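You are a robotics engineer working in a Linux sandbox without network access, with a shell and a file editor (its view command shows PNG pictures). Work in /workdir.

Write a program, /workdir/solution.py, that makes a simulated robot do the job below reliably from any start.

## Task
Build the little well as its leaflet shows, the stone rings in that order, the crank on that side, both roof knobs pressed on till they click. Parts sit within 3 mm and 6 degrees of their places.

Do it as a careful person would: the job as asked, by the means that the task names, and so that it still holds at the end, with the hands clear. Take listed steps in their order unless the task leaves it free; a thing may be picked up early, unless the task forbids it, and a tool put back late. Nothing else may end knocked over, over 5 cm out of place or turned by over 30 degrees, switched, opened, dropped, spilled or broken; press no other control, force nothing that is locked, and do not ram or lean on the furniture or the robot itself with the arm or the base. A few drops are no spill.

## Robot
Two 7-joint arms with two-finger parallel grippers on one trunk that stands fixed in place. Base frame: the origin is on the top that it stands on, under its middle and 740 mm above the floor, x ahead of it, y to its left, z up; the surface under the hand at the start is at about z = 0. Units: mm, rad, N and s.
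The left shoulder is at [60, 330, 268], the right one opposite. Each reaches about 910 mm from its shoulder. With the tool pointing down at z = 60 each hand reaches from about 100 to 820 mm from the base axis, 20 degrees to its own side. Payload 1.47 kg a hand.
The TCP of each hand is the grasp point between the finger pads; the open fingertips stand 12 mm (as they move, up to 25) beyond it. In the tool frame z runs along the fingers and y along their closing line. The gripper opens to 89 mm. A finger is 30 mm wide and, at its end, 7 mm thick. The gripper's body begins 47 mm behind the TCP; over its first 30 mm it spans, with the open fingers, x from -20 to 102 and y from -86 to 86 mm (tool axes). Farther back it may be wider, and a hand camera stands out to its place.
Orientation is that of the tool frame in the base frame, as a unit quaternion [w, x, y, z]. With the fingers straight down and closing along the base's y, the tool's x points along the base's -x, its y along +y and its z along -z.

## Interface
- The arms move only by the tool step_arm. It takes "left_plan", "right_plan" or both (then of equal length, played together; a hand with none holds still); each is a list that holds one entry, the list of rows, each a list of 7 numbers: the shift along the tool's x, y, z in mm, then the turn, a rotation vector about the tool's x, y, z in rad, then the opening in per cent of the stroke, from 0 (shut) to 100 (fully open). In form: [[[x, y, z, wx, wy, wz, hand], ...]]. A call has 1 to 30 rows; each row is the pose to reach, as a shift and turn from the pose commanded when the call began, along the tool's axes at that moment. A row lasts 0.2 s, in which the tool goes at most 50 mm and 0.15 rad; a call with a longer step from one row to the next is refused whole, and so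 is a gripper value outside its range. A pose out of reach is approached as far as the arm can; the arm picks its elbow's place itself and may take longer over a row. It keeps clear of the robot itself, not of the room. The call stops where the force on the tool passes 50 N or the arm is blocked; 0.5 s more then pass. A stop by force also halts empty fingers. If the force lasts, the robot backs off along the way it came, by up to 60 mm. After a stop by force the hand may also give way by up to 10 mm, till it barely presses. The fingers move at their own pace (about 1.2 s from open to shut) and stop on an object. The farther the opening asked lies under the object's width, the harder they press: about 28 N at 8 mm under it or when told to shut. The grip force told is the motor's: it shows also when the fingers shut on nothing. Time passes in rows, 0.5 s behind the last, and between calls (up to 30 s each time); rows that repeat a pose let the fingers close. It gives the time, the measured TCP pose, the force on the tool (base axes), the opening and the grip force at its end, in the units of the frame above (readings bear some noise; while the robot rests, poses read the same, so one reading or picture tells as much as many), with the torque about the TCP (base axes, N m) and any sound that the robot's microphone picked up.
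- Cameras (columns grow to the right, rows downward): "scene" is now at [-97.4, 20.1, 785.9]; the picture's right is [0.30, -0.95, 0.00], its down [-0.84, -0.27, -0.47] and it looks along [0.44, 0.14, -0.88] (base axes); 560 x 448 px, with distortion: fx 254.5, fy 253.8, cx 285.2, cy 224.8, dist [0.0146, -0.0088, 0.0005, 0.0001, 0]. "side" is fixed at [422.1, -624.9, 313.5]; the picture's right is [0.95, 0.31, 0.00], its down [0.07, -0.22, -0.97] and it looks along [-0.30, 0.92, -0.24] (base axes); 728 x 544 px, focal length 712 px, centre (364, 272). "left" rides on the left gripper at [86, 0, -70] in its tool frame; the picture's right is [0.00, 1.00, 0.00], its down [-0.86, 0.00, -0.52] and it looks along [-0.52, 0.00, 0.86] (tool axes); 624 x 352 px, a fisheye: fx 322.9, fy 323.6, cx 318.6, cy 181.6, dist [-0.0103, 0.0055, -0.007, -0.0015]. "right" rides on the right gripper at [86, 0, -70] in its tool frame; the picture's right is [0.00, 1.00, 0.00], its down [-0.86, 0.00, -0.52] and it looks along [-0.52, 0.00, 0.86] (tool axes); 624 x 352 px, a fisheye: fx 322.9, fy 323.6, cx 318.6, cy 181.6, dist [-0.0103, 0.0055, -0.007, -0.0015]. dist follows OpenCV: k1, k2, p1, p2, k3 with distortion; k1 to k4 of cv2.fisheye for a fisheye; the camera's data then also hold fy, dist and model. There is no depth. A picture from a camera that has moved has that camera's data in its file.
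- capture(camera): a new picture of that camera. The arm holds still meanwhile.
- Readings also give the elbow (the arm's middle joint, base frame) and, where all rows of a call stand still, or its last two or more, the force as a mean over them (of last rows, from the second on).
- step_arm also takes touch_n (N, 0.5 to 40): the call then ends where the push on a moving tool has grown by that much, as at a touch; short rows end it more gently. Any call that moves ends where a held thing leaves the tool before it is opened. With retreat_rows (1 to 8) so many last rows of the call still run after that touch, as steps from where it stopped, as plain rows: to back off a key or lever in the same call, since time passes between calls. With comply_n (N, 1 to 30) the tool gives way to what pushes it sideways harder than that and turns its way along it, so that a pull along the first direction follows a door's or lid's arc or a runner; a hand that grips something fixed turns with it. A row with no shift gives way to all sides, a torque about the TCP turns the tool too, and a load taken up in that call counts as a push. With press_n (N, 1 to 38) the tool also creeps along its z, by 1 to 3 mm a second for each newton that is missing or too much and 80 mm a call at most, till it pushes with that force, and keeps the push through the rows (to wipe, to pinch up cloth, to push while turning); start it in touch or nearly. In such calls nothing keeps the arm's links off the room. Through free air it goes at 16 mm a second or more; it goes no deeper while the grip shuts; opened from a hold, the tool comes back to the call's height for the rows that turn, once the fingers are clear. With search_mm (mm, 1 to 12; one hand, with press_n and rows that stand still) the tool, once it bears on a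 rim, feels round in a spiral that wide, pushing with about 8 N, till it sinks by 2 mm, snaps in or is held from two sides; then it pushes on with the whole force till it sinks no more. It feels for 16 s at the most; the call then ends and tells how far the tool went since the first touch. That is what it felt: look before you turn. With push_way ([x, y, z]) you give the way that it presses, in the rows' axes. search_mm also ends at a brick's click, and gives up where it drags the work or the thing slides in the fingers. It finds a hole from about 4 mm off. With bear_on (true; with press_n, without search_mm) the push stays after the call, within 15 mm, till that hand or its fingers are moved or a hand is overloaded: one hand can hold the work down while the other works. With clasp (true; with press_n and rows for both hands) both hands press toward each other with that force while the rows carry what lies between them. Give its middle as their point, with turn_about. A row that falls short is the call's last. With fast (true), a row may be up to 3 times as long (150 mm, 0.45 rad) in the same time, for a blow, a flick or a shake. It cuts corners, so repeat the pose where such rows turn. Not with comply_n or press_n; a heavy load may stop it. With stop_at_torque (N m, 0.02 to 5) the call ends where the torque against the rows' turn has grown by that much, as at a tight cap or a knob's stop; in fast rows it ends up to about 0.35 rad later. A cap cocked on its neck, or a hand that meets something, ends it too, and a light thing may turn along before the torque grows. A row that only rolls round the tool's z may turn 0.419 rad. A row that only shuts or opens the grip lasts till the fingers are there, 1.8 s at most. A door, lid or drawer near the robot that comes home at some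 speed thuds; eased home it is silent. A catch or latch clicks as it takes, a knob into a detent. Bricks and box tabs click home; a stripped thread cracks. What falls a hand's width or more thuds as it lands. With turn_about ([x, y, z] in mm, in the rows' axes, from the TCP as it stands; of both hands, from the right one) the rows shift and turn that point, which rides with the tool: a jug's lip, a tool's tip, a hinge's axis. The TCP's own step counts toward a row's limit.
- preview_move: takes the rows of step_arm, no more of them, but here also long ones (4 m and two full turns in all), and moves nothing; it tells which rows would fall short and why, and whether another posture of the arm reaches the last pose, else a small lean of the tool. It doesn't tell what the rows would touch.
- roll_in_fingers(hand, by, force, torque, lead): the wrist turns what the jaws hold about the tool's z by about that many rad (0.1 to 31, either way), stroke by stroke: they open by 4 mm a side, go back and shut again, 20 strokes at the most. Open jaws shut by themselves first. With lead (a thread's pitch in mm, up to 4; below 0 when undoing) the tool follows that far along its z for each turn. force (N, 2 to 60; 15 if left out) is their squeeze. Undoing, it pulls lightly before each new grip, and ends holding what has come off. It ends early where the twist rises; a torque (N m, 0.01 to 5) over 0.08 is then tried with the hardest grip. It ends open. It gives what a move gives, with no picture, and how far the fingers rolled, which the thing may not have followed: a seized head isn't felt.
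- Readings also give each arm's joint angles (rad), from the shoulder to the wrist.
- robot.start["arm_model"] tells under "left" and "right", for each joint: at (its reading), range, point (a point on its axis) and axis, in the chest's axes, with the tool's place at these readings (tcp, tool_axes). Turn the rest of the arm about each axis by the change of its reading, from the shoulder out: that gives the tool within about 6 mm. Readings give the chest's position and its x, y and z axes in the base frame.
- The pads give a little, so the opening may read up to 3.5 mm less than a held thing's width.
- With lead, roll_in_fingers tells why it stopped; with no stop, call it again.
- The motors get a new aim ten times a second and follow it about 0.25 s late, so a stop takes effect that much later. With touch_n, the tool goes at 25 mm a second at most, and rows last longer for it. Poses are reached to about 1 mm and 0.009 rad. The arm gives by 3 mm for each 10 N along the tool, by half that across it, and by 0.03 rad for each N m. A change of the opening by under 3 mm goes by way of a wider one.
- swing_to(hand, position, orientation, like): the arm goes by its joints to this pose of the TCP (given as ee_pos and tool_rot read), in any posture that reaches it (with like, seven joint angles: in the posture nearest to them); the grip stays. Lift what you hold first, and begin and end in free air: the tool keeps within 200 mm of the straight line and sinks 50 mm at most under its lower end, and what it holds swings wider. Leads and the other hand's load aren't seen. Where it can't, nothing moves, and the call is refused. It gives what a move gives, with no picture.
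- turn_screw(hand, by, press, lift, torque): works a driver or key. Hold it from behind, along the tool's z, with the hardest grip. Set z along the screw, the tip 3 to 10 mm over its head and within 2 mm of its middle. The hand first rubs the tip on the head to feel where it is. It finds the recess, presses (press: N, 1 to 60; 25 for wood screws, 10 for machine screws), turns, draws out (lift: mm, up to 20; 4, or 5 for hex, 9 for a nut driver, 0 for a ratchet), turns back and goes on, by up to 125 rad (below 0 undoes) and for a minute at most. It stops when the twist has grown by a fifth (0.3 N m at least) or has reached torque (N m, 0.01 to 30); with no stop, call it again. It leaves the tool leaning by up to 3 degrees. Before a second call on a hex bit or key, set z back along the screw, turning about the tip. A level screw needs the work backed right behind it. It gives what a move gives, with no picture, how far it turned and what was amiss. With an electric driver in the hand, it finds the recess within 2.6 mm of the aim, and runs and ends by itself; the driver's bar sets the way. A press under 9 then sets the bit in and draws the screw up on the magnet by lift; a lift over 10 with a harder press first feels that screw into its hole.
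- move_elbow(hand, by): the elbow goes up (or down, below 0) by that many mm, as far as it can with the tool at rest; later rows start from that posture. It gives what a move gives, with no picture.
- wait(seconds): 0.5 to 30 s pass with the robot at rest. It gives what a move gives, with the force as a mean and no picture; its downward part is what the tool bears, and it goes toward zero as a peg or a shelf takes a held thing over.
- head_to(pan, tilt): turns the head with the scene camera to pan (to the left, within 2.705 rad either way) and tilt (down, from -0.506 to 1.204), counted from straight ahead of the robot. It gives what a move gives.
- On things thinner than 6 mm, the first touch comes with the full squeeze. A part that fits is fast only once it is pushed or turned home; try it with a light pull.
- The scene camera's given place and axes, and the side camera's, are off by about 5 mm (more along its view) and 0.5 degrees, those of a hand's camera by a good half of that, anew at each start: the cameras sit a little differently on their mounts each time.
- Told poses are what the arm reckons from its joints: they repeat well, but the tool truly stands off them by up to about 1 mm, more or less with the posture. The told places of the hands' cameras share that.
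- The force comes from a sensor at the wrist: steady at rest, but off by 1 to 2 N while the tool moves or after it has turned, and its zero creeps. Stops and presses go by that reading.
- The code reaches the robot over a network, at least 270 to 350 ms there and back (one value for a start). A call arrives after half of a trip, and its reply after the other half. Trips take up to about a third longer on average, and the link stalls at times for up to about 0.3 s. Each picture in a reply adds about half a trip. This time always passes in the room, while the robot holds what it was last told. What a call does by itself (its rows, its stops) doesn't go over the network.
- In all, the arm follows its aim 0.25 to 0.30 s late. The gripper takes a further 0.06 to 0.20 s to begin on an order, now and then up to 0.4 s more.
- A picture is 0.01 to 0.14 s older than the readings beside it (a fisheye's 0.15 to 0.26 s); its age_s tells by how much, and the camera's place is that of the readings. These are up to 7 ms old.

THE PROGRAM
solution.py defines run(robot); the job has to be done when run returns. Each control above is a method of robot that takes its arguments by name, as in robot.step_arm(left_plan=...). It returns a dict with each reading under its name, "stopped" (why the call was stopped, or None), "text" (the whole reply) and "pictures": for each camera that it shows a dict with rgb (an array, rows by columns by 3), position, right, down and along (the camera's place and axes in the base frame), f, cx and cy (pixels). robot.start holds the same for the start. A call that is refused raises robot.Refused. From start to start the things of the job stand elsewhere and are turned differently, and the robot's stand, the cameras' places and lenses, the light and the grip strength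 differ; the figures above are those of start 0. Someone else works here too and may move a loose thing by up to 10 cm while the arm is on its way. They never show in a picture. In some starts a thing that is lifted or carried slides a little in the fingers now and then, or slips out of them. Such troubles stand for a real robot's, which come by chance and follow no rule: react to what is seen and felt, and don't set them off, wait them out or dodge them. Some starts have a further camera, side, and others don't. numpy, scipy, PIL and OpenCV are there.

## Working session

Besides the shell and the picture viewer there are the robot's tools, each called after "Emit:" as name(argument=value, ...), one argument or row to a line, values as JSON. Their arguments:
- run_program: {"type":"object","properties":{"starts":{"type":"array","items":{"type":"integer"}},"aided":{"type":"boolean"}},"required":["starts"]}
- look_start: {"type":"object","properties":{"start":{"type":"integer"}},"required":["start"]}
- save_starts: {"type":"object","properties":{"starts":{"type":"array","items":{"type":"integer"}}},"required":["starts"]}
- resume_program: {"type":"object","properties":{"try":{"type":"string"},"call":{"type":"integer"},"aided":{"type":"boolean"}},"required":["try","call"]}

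Start 0 reads:
clock: 0.0
left_ee_pos: [364.7, 285.1, 322.7]
left_tool_rot: [0.0, 0.0, 1.0, 0.0]
left_ft_force: [0.0, 0.0, 0.0]
left_ft_torque: [0.0, 0.0, 0.0]
left_gripper_width: 88.8
left_gripper_force: 0.0
left_joint angles: [0.257, -0.588, -0.08, 2.297, -0.045, 1.429, -2.946]
left_elbow: [-53.9, 363.9, 541.0]
right_ee_pos: [448.1, -116.6, 264.2]
right_tool_rot: [0.0, 0.0, 1.0, 0.0]
right_ft_force: [0.0, 0.0, 0.0]
right_ft_torque: [0.0, 0.0, 0.0]
right_gripper_width: 88.8
right_gripper_force: 0.0
right_joint angles: [0.641, -0.112, -0.131, 2.059, -0.016, 1.194, -2.625]
right_elbow: [79.0, -323.9, 565.0]
chest position: [-0.2, 0.0, 268.0]
chest axes: [[1.0, 0.0, 0.0], [0.0, 1.0, 0.0], [0.0, 0.0, 1.0]]
head pan, tilt: [0.309, 1.086]
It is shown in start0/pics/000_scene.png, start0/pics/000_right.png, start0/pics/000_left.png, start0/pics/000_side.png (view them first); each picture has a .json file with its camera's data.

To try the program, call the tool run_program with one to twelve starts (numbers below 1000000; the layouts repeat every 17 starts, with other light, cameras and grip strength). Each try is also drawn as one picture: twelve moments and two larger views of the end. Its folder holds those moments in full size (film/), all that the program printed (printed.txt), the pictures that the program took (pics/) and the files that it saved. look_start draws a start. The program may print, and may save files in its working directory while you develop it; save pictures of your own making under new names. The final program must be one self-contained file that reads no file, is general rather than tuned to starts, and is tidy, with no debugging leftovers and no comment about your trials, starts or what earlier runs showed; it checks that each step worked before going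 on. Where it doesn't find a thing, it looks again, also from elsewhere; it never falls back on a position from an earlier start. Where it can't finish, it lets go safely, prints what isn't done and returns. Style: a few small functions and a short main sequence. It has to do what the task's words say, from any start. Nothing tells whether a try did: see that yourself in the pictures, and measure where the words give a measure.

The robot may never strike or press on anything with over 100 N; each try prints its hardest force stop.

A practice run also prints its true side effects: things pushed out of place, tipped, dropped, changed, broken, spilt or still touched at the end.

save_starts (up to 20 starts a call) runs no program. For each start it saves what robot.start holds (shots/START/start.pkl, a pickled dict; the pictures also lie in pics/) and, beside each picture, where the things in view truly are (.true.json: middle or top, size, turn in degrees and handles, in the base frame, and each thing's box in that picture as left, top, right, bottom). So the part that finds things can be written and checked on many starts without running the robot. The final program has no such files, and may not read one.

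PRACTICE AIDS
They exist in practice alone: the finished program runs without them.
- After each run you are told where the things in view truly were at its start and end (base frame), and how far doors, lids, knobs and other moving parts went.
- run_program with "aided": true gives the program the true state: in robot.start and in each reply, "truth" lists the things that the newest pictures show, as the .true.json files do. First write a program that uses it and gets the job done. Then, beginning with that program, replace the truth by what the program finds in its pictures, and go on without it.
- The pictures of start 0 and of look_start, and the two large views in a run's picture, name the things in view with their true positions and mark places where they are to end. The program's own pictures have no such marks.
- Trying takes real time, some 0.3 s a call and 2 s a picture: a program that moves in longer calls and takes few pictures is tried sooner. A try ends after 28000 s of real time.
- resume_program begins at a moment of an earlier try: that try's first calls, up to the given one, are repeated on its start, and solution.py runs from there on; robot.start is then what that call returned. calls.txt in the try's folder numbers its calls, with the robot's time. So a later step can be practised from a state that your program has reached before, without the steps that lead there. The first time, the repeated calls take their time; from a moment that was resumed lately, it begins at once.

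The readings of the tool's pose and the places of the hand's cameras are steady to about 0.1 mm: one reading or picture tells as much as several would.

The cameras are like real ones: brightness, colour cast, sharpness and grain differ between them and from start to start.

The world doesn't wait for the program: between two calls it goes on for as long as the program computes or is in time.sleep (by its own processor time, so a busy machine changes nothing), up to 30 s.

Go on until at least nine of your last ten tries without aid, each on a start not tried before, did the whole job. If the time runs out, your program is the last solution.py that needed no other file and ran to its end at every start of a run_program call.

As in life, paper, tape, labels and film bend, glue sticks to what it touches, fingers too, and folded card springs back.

```bash
cd /workdir; ls -laR . | head -50; for f in start0/pics/*.json; do echo $f; cat $f; echo; done; nproc; free -g; python3 -c "import cv2, scipy, numpy; print(cv2.__version__, scipy.__version__, numpy.__version__)"; pip list 2>/dev/null
```

```text
.:
total 16
drwxr-xr-x  4 agent agent 4096 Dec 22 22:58 .
drwxr-xr-x 22 root  root  4096 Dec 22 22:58 ..
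drwxr-xr-x  2 agent agent 4096 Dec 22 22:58 pics
drwxr-xr-x  3 agent agent 4096 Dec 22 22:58 start0

./pics:
total 8
drwxr-xr-x 2 agent agent 4096 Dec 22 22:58 .
drwxr-xr-x 4 agent agent 4096 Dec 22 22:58 ..

./start0:
total 12
drwxr-xr-x 3 agent agent 4096 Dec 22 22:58 .
drwxr-xr-x 4 agent agent 4096 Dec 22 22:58 ..
drwxr-xr-x 2 agent agent 4096 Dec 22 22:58 pics

./start0/pics:
total 1464
drwxr-xr-x 2 agent agent   4096 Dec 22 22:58 .
drwxr-xr-x 3 agent agent   4096 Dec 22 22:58 ..
-rw-r--r-- 1 agent agent    268 Jan  1  1970 000_left.json
-rw-r--r-- 1 agent agent 263703 Jan  1  1970 000_left.png
-rw-r--r-- 1 agent agent    270 Jan  1  1970 000_right.json
-rw-r--r-- 1 agent agent 351494 Jan  1  1970 000_right.png
-rw-r--r-- 1 agent agent    272 Jan  1  1970 000_scene.json
-rw-r--r-- 1 agent agent 304568 Jan  1  1970 000_scene.png
-rw-r--r-- 1 agent agent    195 Jan  1  1970 000_side.json
-rw-r--r-- 1 agent agent 548692 Jan  1  1970 000_side.png
start0/pics/000_left.json
{"position": [279.3, 284.4, 392.3], "right": [-0.002, 1.0, 0.0005], "down": [0.8561, 0.0015, 0.5168], "along": [0.5168, 0.0015, -0.8561], "f": 322.9, "cx": 318.6, "cy": 181.6, "fy": 323.6, "dist": [-0.0103, 0.0055, -0.007, -0.0015], "model": "fisheye", "age_s": 0.208}
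start0/pics/000_right.json
{"position": [360.6, -116.5, 334.2], "right": [-0.0024, 1.0, 0.0002], "down": [0.8559, 0.0019, 0.5171], "along": [0.5171, 0.0015, -0.8559], "f": 322.9, "cx": 318.6, "cy": 181.6, "fy": 323.6, "dist": [-0.0103, 0.0055, -0.007, -0.0015], "model": "fisheye", "age_s": 0.194}
start0/pics/000_scene.json
{"position": [-97.4, 20.1, 785.9], "right": [0.3046, -0.9525, 0.0], "down": [-0.8422, -0.2694, -0.4671], "along": [0.4449, 0.1423, -0.8842], "f": 254.5, "cx": 285.2, "cy": 224.8, "fy": 253.8, "dist": [0.0146, -0.0088, 0.0005, 0.0001, 0], "model": "radial", "age_s": 0.033}
start0/pics/000_side.json
{"position": [422.1, -624.9, 313.5], "right": [0.9518, 0.3066, 0.0], "down": [0.0724, -0.2248, -0.9717], "along": [-0.2979, 0.9249, -0.2362], "f": 712.2, "cx": 364.0, "cy": 272.0, "age_s": 0.047}
2
               total        used        free      shared  buff/cache   available
Mem:               3           0           3           0           0           3
Swap:              0           0           0
4.12.0 1.16.1 2.3.5
```

View /workdir/start0/pics/000_scene.png

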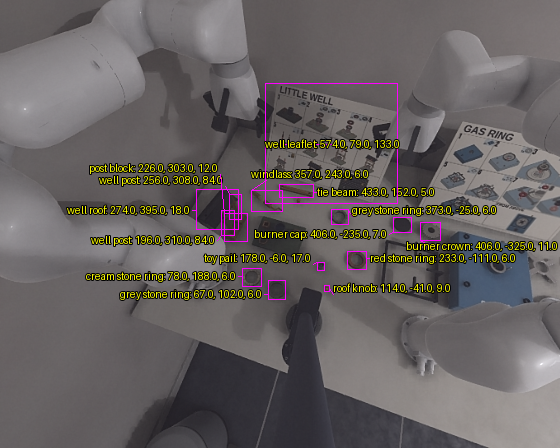

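View /workdir/start0/pics/000_right.png

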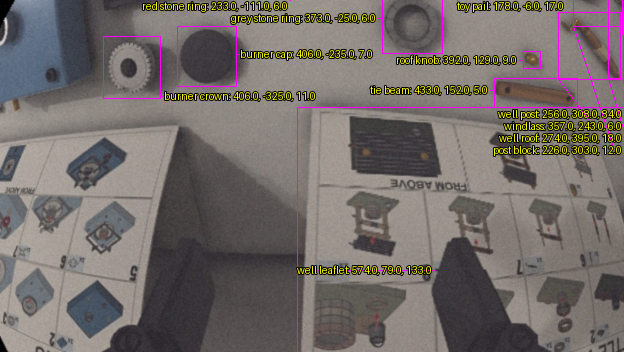

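View /workdir/start0/pics/000_left.png

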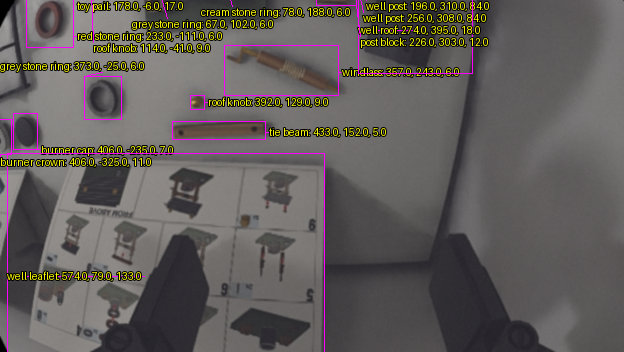

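View /workdir/start0/pics/000_side.png

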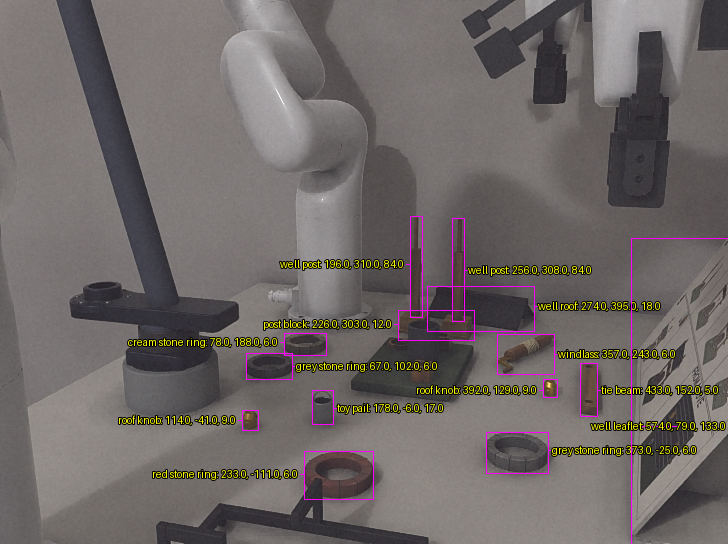

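Emit:
save_starts(
  starts=[0,1,2,3,4,5,6,7,8,9,10,11,12,13,14,15,16],
)

```text
shots/0: start.pkl, pics/000_scene.true.json, pics/000_right.true.json, pics/000_left.true.json, pics/000_side.true.json
shots/1: start.pkl, pics/000_scene.true.json, pics/000_right.true.json, pics/000_left.true.json, pics/000_side.true.json
shots/2: start.pkl, pics/000_scene.true.json, pics/000_right.true.json, pics/000_left.true.json, pics/000_side.true.json
shots/3: start.pkl, pics/000_scene.true.json, pics/000_right.true.json, pics/000_left.true.json, pics/000_side.true.json
shots/4: start.pkl, pics/000_scene.true.json, pics/000_right.true.json, pics/000_left.true.json, pics/000_side.true.json
shots/5: start.pkl, pics/000_scene.true.json, pics/000_right.true.json, pics/000_left.true.json, pics/000_side.true.json
shots/6: start.pkl, pics/000_scene.true.json, pics/000_right.true.json, pics/000_left.true.json, pics/000_side.true.json
shots/7: start.pkl, pics/000_scene.true.json, pics/000_right.true.json, pics/000_left.true.json, pics/000_side.true.json
shots/8: start.pkl, pics/000_scene.true.json, pics/000_right.true.json, pics/000_left.true.json, pics/000_side.true.json
shots/9: start.pkl, pics/000_scene.true.json, pics/000_right.true.json, pics/000_left.true.json, pics/000_side.true.json
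shots/10: start.pkl, pics/000_scene.true.json, pics/000_right.true.json, pics/000_left.true.json, pics/000_side.true.json
shots/11: start.pkl, pics/000_scene.true.json, pics/000_right.true.json, pics/000_left.true.json, pics/000_side.true.json
shots/12: start.pkl, pics/000_scene.true.json, pics/000_right.true.json, pics/000_left.true.json, pics/000_side.true.json
shots/13: start.pkl, pics/000_scene.true.json, pics/000_right.true.json, pics/000_left.true.json, pics/000_side.true.json
shots/14: start.pkl, pics/000_scene.true.json, pics/000_right.true.json, pics/000_left.true.json, pics/000_side.true.json
shots/15: start.pkl, pics/000_scene.true.json, pics/000_right.true.json, pics/000_left.true.json, pics/000_side.true.json
shots/16: start.pkl, pics/000_scene.true.json, pics/000_right.true.json, pics/000_left.true.json, pics/000_side.true.json
```

```bash
cd /workdir; ls -R shots/0 shots/1; cat shots/0/pics/000_scene.true.json; echo; python3 -c "
import pickle
d=pickle.load(open('shots/0/start.pkl','rb'))
for k,v in d.items():
    if k=='pictures':
        for c,p in v.items(): print(c,{a:(b if a!='rgb' else b.shape) for a,b in p.items()})
    else: print(k,':',v)
"
```

```text
shots/0:
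pics
start.pkl

shots/0/pics:
000_left.json
000_left.png
000_left.true.json
000_right.json
000_right.png
000_right.true.json
000_scene.json
000_scene.png
000_scene.true.json
000_side.json
000_side.png
000_side.true.json

shots/1:
pics
start.pkl

shots/1/pics:
000_left.json
000_left.png
000_left.true.json
000_right.json
000_right.png
000_right.true.json
000_scene.json
000_scene.png
000_scene.true.json
000_side.json
000_side.png
000_side.true.json
{"time_s": 0.0, "things": [{"name": "grey stone ring", "centre": [373.0, -25.0, 6.0], "size": [52.0, 52.0, 12.0], "yaw": 173.0, "tilt": 0, "foot_top_z": [0.0, 12.0], "box": [331, 209, 348, 224]}, {"name": "cream stone ring", "centre": [78.0, 188.0, 6.0], "size": [52.0, 52.0, 12.0], "yaw": -173.0, "tilt": 0, "foot_top_z": [0.0, 12.0], "box": [242, 268, 261, 286]}, {"name": "grey stone ring", "centre": [67.0, 102.0, 6.0], "size": [52.0, 52.0, 12.0], "yaw": -135.0, "tilt": 0, "foot_top_z": [0.0, 12.0], "box": [268, 280, 285, 299]}, {"name": "red stone ring", "centre": [233.0, -111.0, 6.0], "size": [56.0, 56.0, 12.0], "yaw": 171.0, "tilt": 0, "foot_top_z": [0.0, 12.0], "box": [347, 251, 366, 269]}, {"name": "well post", "centre": [196.0, 310.0, 84.0], "size": [12.0, 24.0, 157.0], "yaw": 178.0, "tilt": 0, "foot_top_z": [5.0, 162.0], "box": [221, 210, 234, 235]}, {"name": "well post", "centre": [256.0, 308.0, 84.0], "size": [12.0, 24.0, 157.0], "yaw": 178.0, "tilt": 0, "foot_top_z": [5.0, 162.0], "box": [229, 194, 241, 219]}, {"name": "windlass", "centre": [357.0, 243.0, 6.0], "size": [142.0, 16.0, 28.0], "yaw": -116.0, "tilt": 75, "foot_top_z": [-5.0, 18.0], "box": [251, 190, 282, 211]}, {"name": "tie beam", "centre": [433.0, 152.0, 5.0], "size": [128.0, 16.0, 10.0], "yaw": 91.0, "tilt": 0, "foot_top_z": [0.0, 10.0], "box": [279, 184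, 313, 197]}, {"name": "well roof", "centre": [274.0, 395.0, 18.0], "size": [140.0, 83.0, 37.0], "yaw": 168.0, "tilt": 0, "foot_top_z": [0.0, 37.0], "box": [196, 189, 238, 229]}, {"name": "toy pail", "centre": [178.0, -6.0, 17.0], "size": [24.0, 20.0, 33.0], "yaw": -168.0, "tilt": 0, "foot_top_z": [0.0, 33.0], "box": [317, 262, 324, 270]}, {"name": "roof knob", "centre": [114.0, -41.0, 9.0], "size": [15.0, 15.0, 18.0], "yaw": 174.0, "tilt": 0, "foot_top_z": [0.0, 18.0], "box": [324, 285, 329, 291]}, {"name": "roof knob", "centre": [392.0, 129.0, 9.0], "size": [15.0, 15.0, 18.0], "yaw": 166.0, "tilt": 0, "foot_top_z": [0.0, 18.0]}, {"name": "burner cap", "centre": [406.0, -235.0, 7.0], "size": [58.0, 58.0, 14.0], "yaw": 90.0, "tilt": 0, "foot_top_z": [0.0, 14.0], "box": [393, 217, 411, 232]}, {"name": "well leaflet", "centre": [574.0, 79.0, 133.0], "size": [420.0, 193.0, 265.0], "yaw": -93.0, "tilt": 0, "foot_top_z": [0.0, 265.0], "box": [265, 83, 397, 203]}, {"name": "burner crown", "centre": [406.0, -325.0, 11.0], "size": [57.0, 57.0, 22.0], "yaw": -20.0, "tilt": 0, "foot_top_z": [0.0, 22.0], "box": [420, 222, 440, 240]}, {"name": "post block", "centre": [226.0, 303.0, 12.0], "size": [36.0, 100.0, 23.0], "yaw": 88.0, "tilt": 0, "foot_top_z": [0.0, 23.0], "box": [224, 213, 247, 241]}]}
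stopped : None
text : clock: 0.0
left_ee_pos: [364.7, 285.1, 322.7]
left_tool_rot: [0.0, 0.0, 1.0, 0.0]
left_ft_force: [0.0, 0.0, 0.0]
left_ft_torque: [0.0, 0.0, 0.0]
left_gripper_width: 88.8
left_gripper_force: 0.0
left_joint angles: [0.257, -0.588, -0.08, 2.297, -0.045, 1.429, -2.946]
left_elbow: [-53.9, 363.9, 541.0]
right_ee_pos: [448.1, -116.6, 264.2]
right_tool_rot: [0.0, 0.0, 1.0, 0.0]
right_ft_force: [0.0, 0.0, 0.0]
right_ft_torque: [0.0, 0.0, 0.0]
right_gripper_width: 88.8
right_gripper_force: 0.0
right_joint angles: [0.641, -0.112, -0.131, 2.059, -0.016, 1.194, -2.625]
right_elbow: [79.0, -323.9, 565.0]
chest position: [-0.2, 0.0, 268.0]
chest axes: [[1.0, 0.0, 0.0], [0.0, 1.0, 0.0], [0.0, 0.0, 1.0]]
head pan, tilt: [0.309, 1.086]
clock : 0.0
left_ee_pos : [364.7, 285.1, 322.7]
left_tool_rot : [0.0, 0.0, 1.0, 0.0]
left_ft_force : [0.0, 0.0, 0.0]
left_ft_torque : [0.0, 0.0, 0.0]
left_gripper_width : 88.8
left_gripper_force : 0.0
left_joint angles : [0.257, -0.588, -0.08, 2.297, -0.045, 1.429, -2.946]
left_elbow : [-53.9, 363.9, 541.0]
right_ee_pos : [448.1, -116.6, 264.2]
right_tool_rot : [0.0, 0.0, 1.0, 0.0]
right_ft_force : [0.0, 0.0, 0.0]
right_ft_torque : [0.0, 0.0, 0.0]
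right_gripper_width : 88.8
right_gripper_force : 0.0
right_joint angles : [0.641, -0.112, -0.131, 2.059, -0.016, 1.194, -2.625]
right_elbow : [79.0, -323.9, 565.0]
chest position : [-0.2, 0.0, 268.0]
chest axes : [[1.0, 0.0, 0.0], [0.0, 1.0, 0.0], [0.0, 0.0, 1.0]]
head pan, tilt : [0.309, 1.086]
scene {'position': array([-97.4,  20.1, 785.9]), 'right': array([ 0.3046, -0.9525,  0.    ]), 'down': array([-0.8422, -0.2694, -0.4671]), 'along': array([ 0.4449,  0.1423, -0.8842]), 'f': 254.5, 'cx': 285.2, 'cy': 224.8, 'fy': 253.8, 'dist': array([ 0.0146, -0.0088,  0.0005,  0.0001,  0.    ]), 'model': 'radial', 'age_s': 0.033, 'rgb': (448, 560, 3)}
right {'position': array([ 360.6, -116.5,  334.2]), 'right': array([-2.4e-03,  1.0e+00,  2.0e-04]), 'down': array([0.8559, 0.0019, 0.5171]), 'along': array([ 0.5171,  0.0015, -0.8559]), 'f': 322.9, 'cx': 318.6, 'cy': 181.6, 'fy': 323.6, 'dist': array([-0.0103,  0.0055, -0.007 , -0.0015]), 'model': 'fisheye', 'age_s': 0.194, 'rgb': (352, 624, 3)}
left {'position': array([279.3, 284.4, 392.3]), 'right': array([-2.e-03,  1.e+00,  5.e-04]), 'down': array([0.8561, 0.0015, 0.5168]), 'along': array([ 0.5168,  0.0015, -0.8561]), 'f': 322.9, 'cx': 318.6, 'cy': 181.6, 'fy': 323.6, 'dist': array([-0.0103,  0.0055, -0.007 , -0.0015]), 'model': 'fisheye', 'age_s': 0.208, 'rgb': (352, 624, 3)}
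side {'position': array([ 422.1, -624.9,  313.5]), 'right': array([0.9518, 0.3066, 0.    ]), 'down': array([ 0.0724, -0.2248, -0.9717]), 'along': array([-0.2979,  0.9249, -0.2362]), 'f': 712.2, 'cx': 364.0, 'cy': 272.0, 'age_s': 0.047, 'rgb': (544, 728, 3)}
arm_model : {'left': {'at': [0.25639, -0.58748, -0.08011, 2.29755, -0.0452, 1.42995, -2.94577], 'range': [[-3.05433, 3.05433], [-2.02458, 2.05949], [-3.05433, 3.05433], [-0.05236, 3.15905], [-3.05433, 3.05433], [-1.65806, 3.10669], [-3.05433, 3.05433]], 'point': [[60.0, 330.0, 0.0], [60.0, 330.0, 0.0], [-97.1, 371.2, 243.9], [-53.9, 364.2, 272.9], [290.1, 299.5, 301.5], [290.1, 299.5, 301.5], [364.6, 284.7, 204.6]], 'axis': [[0.0, 0.0, -1.0], [0.2535, 0.9673, 0.0], [0.5361, -0.1405, -0.8324], [0.1883, 0.9811, -0.0444], [-0.9712, 0.1927, 0.1402], [0.1947, 0.9809, 0.0003], [-0.0002, -0.0003, 1.0]], 'slides': [False, False, False, False, False, False, False], 'tcp': [364.7, 284.8, 54.8], 'tool_axes': [[-1.0, 0.0001, -0.0002], [0.0001, 1.0, 0.0003], [0.0002, 0.0003, -1.0]]}, 'right': {'at': [0.64088, -0.11222, -0.13125, 2.05914, -0.01623, 1.19346, -2.6255], 'range': [[-3.05433, 3.05433], [-2.02458, 2.05949], [-3.05433, 3.05433], [-0.05236, 3.15905], [-3.05433, 3.05433], [-1.65806, 3.10669], [-3.05433, 3.05433]], 'point': [[60.0, -330.0, 0.0], [60.0, -330.0, 0.0], [33.7, -349.6, 291.2], [79.3, -324.2, 297.0], [381.6, -154.0, 243.0], [381.6, -154.0, 243.0], [447.8, -116.5, 146.1]], 'axis': [[0.0, 0.0, 1.0], [-0.5979, 0.8016, 0.0], [-0.0898, -0.067, 0.9937], [-0.4885, 0.8725, 0.0147], [0.8087, 0.4589, -0.368], [-0.4937, 0.8696, -0.0004], [0.0006, -0.0001, -1.0]], 'slides': [False, False, False, False, False, False, False], 'tcp': [447.9, -116.5, -3.7], 'tool_axes': [[-1.0, -0.0003, -0.0006], [-0.0003, 1.0, -0.0001], [0.0006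, -0.0001, -1.0]]}}
```

```bash
cd /workdir; mkdir -p dev; cat > dev/summ.py <<'E'
import json,glob,pickle,numpy as np
for s in range(17):
    d=pickle.load(open(f'shots/{s}/start.pkl','rb'))
    print('==',s,list(d['pictures']),d['left_ee_pos'],d['right_ee_pos'],d['head pan, tilt'],d['chest position'], d['pictures']['scene']['position'], d['arm_model']['left']['point'][0], d['left_tool_rot'], d['right_tool_rot'])
    seen={}
    for f in glob.glob(f'shots/{s}/pics/*.true.json'):
        for t in json.load(open(f))['things']:
            seen[(t['name'],tuple(t['centre']))]=t
    for k in sorted(seen):
        t=seen[k]
        print('   %-18s %-22s %-22s yaw %6.0f tilt %3d'%(t['name'],t['centre'],t['size'],t['yaw'],t['tilt']), {a:b for a,b in t.items() if a not in('name','centre','size','yaw','tilt','foot_top_z','box')} or '')
E
python3 dev/summ.py > dev/summ.txt; head -120 dev/summ.txt; grep == dev/summ.txt
```

```text
== 0 ['scene', 'right', 'left', 'side'] [364.7, 285.1, 322.7] [448.1, -116.6, 264.2] [0.309, 1.086] [-0.2, 0.0, 268.0] [-97.4  20.1 785.9] [60.0, 330.0, 0.0] [0.0, 0.0, 1.0, 0.0] [0.0, 0.0, 1.0, 0.0]
   burner cap         [406.0, -235.0, 7.0]   [58.0, 58.0, 14.0]     yaw     90 tilt   0 
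   burner crown       [406.0, -325.0, 11.0]  [57.0, 57.0, 22.0]     yaw    -20 tilt   0 
   cream stone ring   [78.0, 188.0, 6.0]     [52.0, 52.0, 12.0]     yaw   -173 tilt   0 
   grey stone ring    [67.0, 102.0, 6.0]     [52.0, 52.0, 12.0]     yaw   -135 tilt   0 
   grey stone ring    [373.0, -25.0, 6.0]    [52.0, 52.0, 12.0]     yaw    173 tilt   0 
   post block         [226.0, 303.0, 12.0]   [36.0, 100.0, 23.0]    yaw     88 tilt   0 
   red stone ring     [233.0, -111.0, 6.0]   [56.0, 56.0, 12.0]     yaw    171 tilt   0 
   roof knob          [114.0, -41.0, 9.0]    [15.0, 15.0, 18.0]     yaw    174 tilt   0 
   roof knob          [392.0, 129.0, 9.0]    [15.0, 15.0, 18.0]     yaw    166 tilt   0 
   tie beam           [433.0, 152.0, 5.0]    [128.0, 16.0, 10.0]    yaw     91 tilt   0 
   toy pail           [178.0, -6.0, 17.0]    [24.0, 20.0, 33.0]     yaw   -168 tilt   0 
   well leaflet       [574.0, 79.0, 133.0]   [420.0, 193.0, 265.0]  yaw    -93 tilt   0 
   well post          [196.0, 310.0, 84.0]   [12.0, 24.0, 157.0]    yaw    178 tilt   0 
   well post          [256.0, 308.0, 84.0]   [12.0, 24.0, 157.0]    yaw    178 tilt   0 
   well roof          [274.0, 395.0, 18.0]   [140.0, 83.0, 37.0]    yaw    168 tilt   0 
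   windlass           [357.0, 243.0, 6.0]    [142.0, 16.0, 28.0]    yaw   -116 tilt  75 
== 0 ['scene', 'right', 'left', 'side'] [364.7, 285.1, 322.7] [448.1, -116.6, 264.2] [0.309, 1.086] [-0.2, 0.0, 268.0] [-97.4  20.1 785.9] [60.0, 330.0, 0.0] [0.0, 0.0, 1.0, 0.0] [0.0, 0.0, 1.0, 0.0]Traceback (most recent call last):
  File "/workdir/dev/summ.py", line 4, in <module>
    print('==',s,list(d['pictures']),d['left_ee_pos'],d['right_ee_pos'],d['head pan, tilt'],d['chest position'], d['pictures']['scene']['position'], d['arm_model']['left']['point'][0], d['left_tool_rot'], d['right_tool_rot'])
                                                                        ~^^^^^^^^^^^^^^^^^^
KeyError: 'head pan, tilt'
```

```bash
cd /workdir; cat > dev/mont.py <<'E'
import sys,cv2,numpy as np
def mont(files,out,cols=3,scale=1.0,gain=True):
    ims=[]
    for f in files:
        im=cv2.imread(f) if isinstance(f,str) else f
        if im is None: continue
        if scale!=1: im=cv2.resize(im,None,fx=scale,fy=scale,interpolation=cv2.INTER_CUBIC if scale>1 else cv2.INTER_AREA)
        ims.append(im)
    h=max(i.shape[0] for i in ims);w=max(i.shape[1] for i in ims)
    rows=(len(ims)+cols-1)//cols
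    M=np.zeros((rows*h,cols*w,3),np.uint8)
    for k,i in enumerate(ims):
        M[(k//cols)*h:(k//cols)*h+i.shape[0],(k%cols)*w:(k%cols)*w+i.shape[1]]=i
    cv2.imwrite(out,M)
if __name__=='__main__':
    mont(sys.argv[4:],sys.argv[1],int(sys.argv[2]),float(sys.argv[3]))
E
python3 dev/mont.py dev/m.png 3 1 shots/{0,1,2,3,4,5,6,7,8}/pics/000_scene.png
```

```text
(no output)
```

View /workdir/dev/m.png

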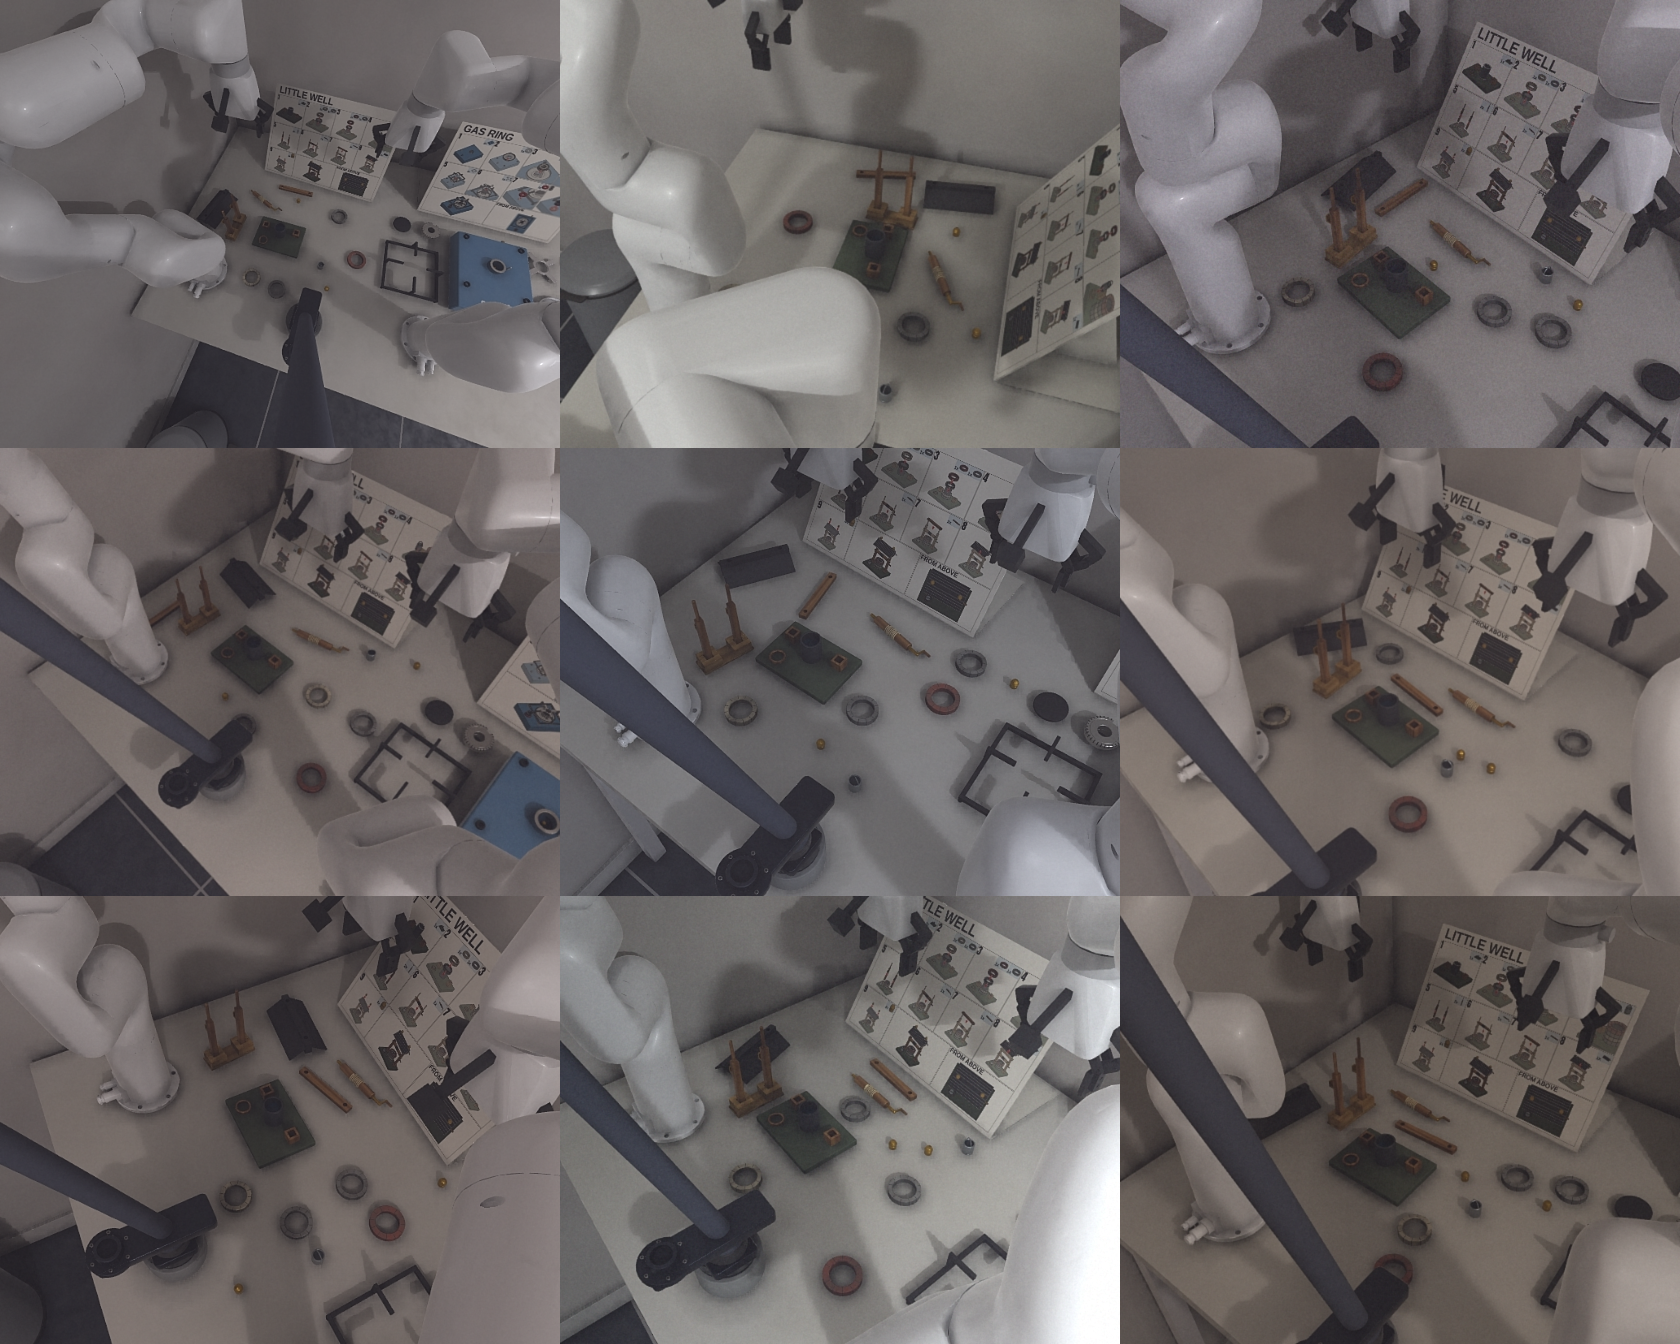

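```bash
cd /workdir; sed -i "s/d\['head pan, tilt'\]/d.get('head pan, tilt')/" dev/summ.py; python3 dev/summ.py > dev/summ.txt; grep == dev/summ.txt | cut -c1-210; python3 - <<'E'
import pickle
for s in range(17):
    d=pickle.load(open(f'/workdir/shots/{s}/start.pkl','rb'))
    p=d['pictures']
    print(s,[(c,q['rgb'].shape[:2],q['f'],q.get('model')) for c,q in p.items()])
E
grep -v -e burner -e == dev/summ.txt | awk '{print $1,$2,$3}' | sed 's/\[.*//' | sort | uniq -c
```

```text
== 0 ['scene', 'right', 'left', 'side'] [364.7, 285.1, 322.7] [448.1, -116.6, 264.2] [0.309, 1.086] [-0.2, 0.0, 268.0] [-97.4  20.1 785.9] [60.0, 330.0, 0.0] [0.0, 0.0, 1.0, 0.0] [0.0, 0.0, 1.0, 0.0]
== 1 ['scene', 'right', 'left', 'side'] [68.3, 730.6, 325.5] [390.8, 33.0, 285.2] None [0.1, 0.1, 268.0] [ 467.8 -155.   819.1] [60.0, 330.0, 0.0] [0.0, -0.001, 1.0, 0.001] [0.001, 0.0, 1.0, 0.0]
== 2 ['scene', 'right', 'left', 'side'] [473.6, 431.7, 270.8] [387.2, -55.7, 285.6] None [-0.1, 0.2, 268.1] [-118.6 -284.5  770.5] [60.0, 330.0, 0.0] [0.0, 0.0, 1.0, 0.0] [0.0, -0.001, 1.0, 0.0]
== 3 ['scene', 'right', 'left', 'side'] [379.7, 96.4, 288.3] [349.5, -176.2, 325.6] None [0.1, -0.1, 268.2] [-155.3 -321.6  874. ] [60.0, 330.0, 0.0] [0.0, -0.001, 1.0, 0.0] [-0.001, 0.001, 1.0, 0.0]
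== 4 ['scene', 'right', 'left', 'side'] [396.1, 238.7, 270.1] [457.0, -72.5, 262.9] None [-0.1, -0.1, 267.9] [-198.  -245.3  841.7] [60.0, 330.0, 0.0] [0.0, 0.0, 1.0, 0.001] [0.0, 0.0, 1.0, 0.0]
== 5 ['scene', 'right', 'left', 'side'] [390.2, 249.2, 293.6] [386.9, -61.8, 326.2] None [-0.1, 0.0, 267.9] [-186.3 -343.4  754.3] [60.0, 330.0, 0.0] [0.0, 0.0, 1.0, 0.0] [0.0, 0.0, 1.0, 0.0]
== 6 ['scene', 'right', 'left', 'side'] [422.7, 188.8, 315.0] [369.3, -129.9, 347.7] None [0.0, -0.0, 268.1] [  34.7 -310.5  852.8] [60.0, 330.0, 0.0] [0.0, 0.0, 1.0, 0.0] [0.0, -0.001, 1.0, 0.0]
== 7 ['scene', 'right', 'left', 'side'] [427.8, 177.5, 277.8] [437.1, -152.1, 272.3] None [-0.1, -0.0, 268.0] [-113.1 -419.2  754.7] [60.0, 330.0, 0.0] [0.001, 0.0, 1.0, 0.0] [0.0, -0.001, 1.0, -0.001]
== 8 ['scene', 'right', 'left', 'side'] [432.1, 421.2, 259.4] [462.8, 8.3, 270.8] None [0.0, -0.1, 267.9] [-262.6 -284.6  765.6] [60.0, 330.0, 0.0] [0.0, 0.0, 1.0, 0.0] [0.0, 0.0, 1.0, 0.0]
== 9 ['scene', 'right', 'left', 'side'] [408.0, 355.7, 280.9] [390.5, -29.5, 317.4] None [-0.1, -0.1, 267.9] [-257.7 -329.6 1106.4] [60.0, 330.0, 0.0] [0.0, 0.0, 1.0, 0.0] [0.0, 0.0, 1.0, 0.0]
== 10 ['scene', 'right', 'left', 'side'] [489.7, 369.8, 293.6] [389.5, -40.4, 281.9] None [-0.0, -0.0, 267.8] [ 241.5 -467.2  635.9] [60.0, 330.0, 0.0] [0.002, 0.0, 1.0, -0.001] [0.0, 0.0, 1.0, 0.0]
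== 11 ['scene', 'right', 'left', 'side'] [381.8, 408.5, 307.6] [387.7, -58.6, 328.0] None [-0.0, 0.1, 268.0] [-109.9 -372.5  794. ] [60.0, 330.0, 0.0] [0.0, 0.0, 1.0, 0.0] [0.001, 0.0, 1.0, 0.0]
== 12 ['scene', 'right', 'left', 'side'] [427.8, 273.9, 254.1] [388.9, -53.7, 330.8] None [0.1, -0.1, 268.0] [ 160.5 -572.2  354.5] [60.0, 330.0, 0.0] [0.0, -0.001, 1.0, 0.0] [0.002, -0.001, 1.0, 0.0]
== 13 ['scene', 'right', 'left', 'side'] [452.4, 364.1, 327.8] [451.3, -102.1, 267.4] None [-0.1, 0.1, 267.9] [ -23.8 -212.   854.6] [60.0, 330.0, 0.0] [0.001, 0.0, 1.0, -0.001] [0.0, 0.0, 1.0, 0.0]
== 14 ['scene', 'right', 'left', 'side'] [435.6, 469.9, 286.4] [515.2, -22.2, 329.3] None [0.1, 0.1, 268.0] [-228.4 -266.6  638.2] [60.0, 330.0, 0.0] [0.0, 0.0, 1.0, 0.0] [0.001, 0.001, 1.0, -0.001]
== 15 ['scene', 'right', 'left', 'side'] [412.0, 456.6, 322.3] [548.6, -3.2, 266.5] None [-0.1, -0.0, 268.0] [  67.9 -257.8  858.1] [60.0, 330.0, 0.0] [0.001, 0.0, 1.0, -0.001] [-0.001, -0.001, 1.0, -0.001]
== 16 ['scene', 'right', 'left', 'side'] [433.1, 279.8, 263.5] [461.6, -34.3, 254.6] [0.237, 1.134] [-0.1, -0.2, 268.2] [-99.5  14.6 782.9] [60.0, 330.0, 0.0] [0.0, 0.0, 1.0, 0.0] [-0.001, -0.001, 1.0, 0.0]
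0 [('scene', (448, 560), 254.5, 'radial'), ('right', (352, 624), 322.9, 'fisheye'), ('left', (352, 624), 322.9, 'fisheye'), ('side', (544, 728), 712.2, None)]
1 [('scene', (448, 560), 601.1, 'radial'), ('right', (352, 624), 322.9, 'fisheye'), ('left', (352, 624), 322.9, 'fisheye'), ('side', (544, 728), 747.3, None)]
2 [('scene', (448, 560), 601.1, 'radial'), ('right', (352, 624), 322.9, 'fisheye'), ('left', (352, 624), 322.9, 'fisheye'), ('side', (544, 728), 701.0, None)]
3 [('scene', (448, 560), 471.0, 'radial'), ('right', (352, 624), 322.9, 'fisheye'), ('left', (352, 624), 322.9, 'fisheye'), ('side', (544, 728), 747.3, None)]
4 [('scene', (448, 560), 601.1, 'radial'), ('right', (352, 624), 322.9, 'fisheye'), ('left', (352, 624), 322.9, 'fisheye'), ('side', (544, 728), 683.9, None)]
5 [('scene', (448, 560), 601.1, 'radial'), ('right', (352, 624), 322.9, 'fisheye'), ('left', (352, 624), 322.9, 'fisheye'), ('side', (544, 728), 747.3, None)]
6 [('scene', (448, 560), 530.4, 'radial'), ('right', (352, 624), 322.9, 'fisheye'), ('left', (352, 624), 322.9, 'fisheye'), ('side', (544, 728), 747.3, None)]
7 [('scene', (448, 560), 564.6, 'radial'), ('right', (352, 624), 322.9, 'fisheye'), ('left', (352, 624), 322.9, 'fisheye'), ('side', (544, 728), 728.6, None)]
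8 [('scene', (448, 560), 601.1, 'radial'), ('right', (352, 624), 322.9, 'fisheye'), ('left', (352, 624), 322.9, 'fisheye'), ('side', (544, 728), 747.3, None)]
9 [('scene', (448, 560), 601.1, 'radial'), ('right', (352, 624), 322.9, 'fisheye'), ('left', (352, 624), 322.9, 'fisheye'), ('side', (544, 728), 649.1, None)]
10 [('scene', (448, 560), 538.7, 'radial'), ('right', (352, 624), 322.9, 'fisheye'), ('left', (352, 624), 322.9, 'fisheye'), ('side', (544, 728), 658.0, None)]
11 [('scene', (448, 560), 500.4, 'radial'), ('right', (352, 624), 322.9, 'fisheye'), ('left', (352, 624), 322.9, 'fisheye'), ('side', (544, 728), 652.0, None)]
12 [('scene', (448, 560), 572.5, 'radial'), ('right', (352, 624), 322.9, 'fisheye'), ('left', (352, 624), 322.9, 'fisheye'), ('side', (544, 728), 747.3, None)]
13 [('scene', (448, 560), 453.6, 'radial'), ('right', (352, 624), 322.9, 'fisheye'), ('left', (352, 624), 322.9, 'fisheye'), ('side', (544, 728), 666.9, None)]
14 [('scene', (448, 560), 542.2, 'radial'), ('right', (352, 624), 322.9, 'fisheye'), ('left', (352, 624), 322.9, 'fisheye'), ('side', (544, 728), 713.7, None)]
15 [('scene', (448, 560), 460.4, 'radial'), ('right', (352, 624), 322.9, 'fisheye'), ('left', (352, 624), 322.9, 'fisheye'), ('side', (544, 728), 747.3, None)]
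16 [('scene', (448, 560), 270.5, 'radial'), ('right', (352, 624), 322.9, 'fisheye'), ('left', (352, 624), 322.9, 'fisheye'), ('side', (544, 728), 673.9, None)]
     17 cream stone ring
      1 gas ring 
      1 gas ring leaflet
     34 grey stone ring
      7 pan support 
     10 post block 
     17 red stone ring
     34 roof knob 
     17 tie beam 
     17 toy pail 
     10 well base 
     15 well leaflet 
     34 well post 
     17 well roof 
     17 windlass 
```

```bash
cd /workdir; python3 dev/mont.py dev/m.png 3 1 shots/{9,10,11,12,13,14,15,16}/pics/000_scene.png
```

```text
(no output)
```

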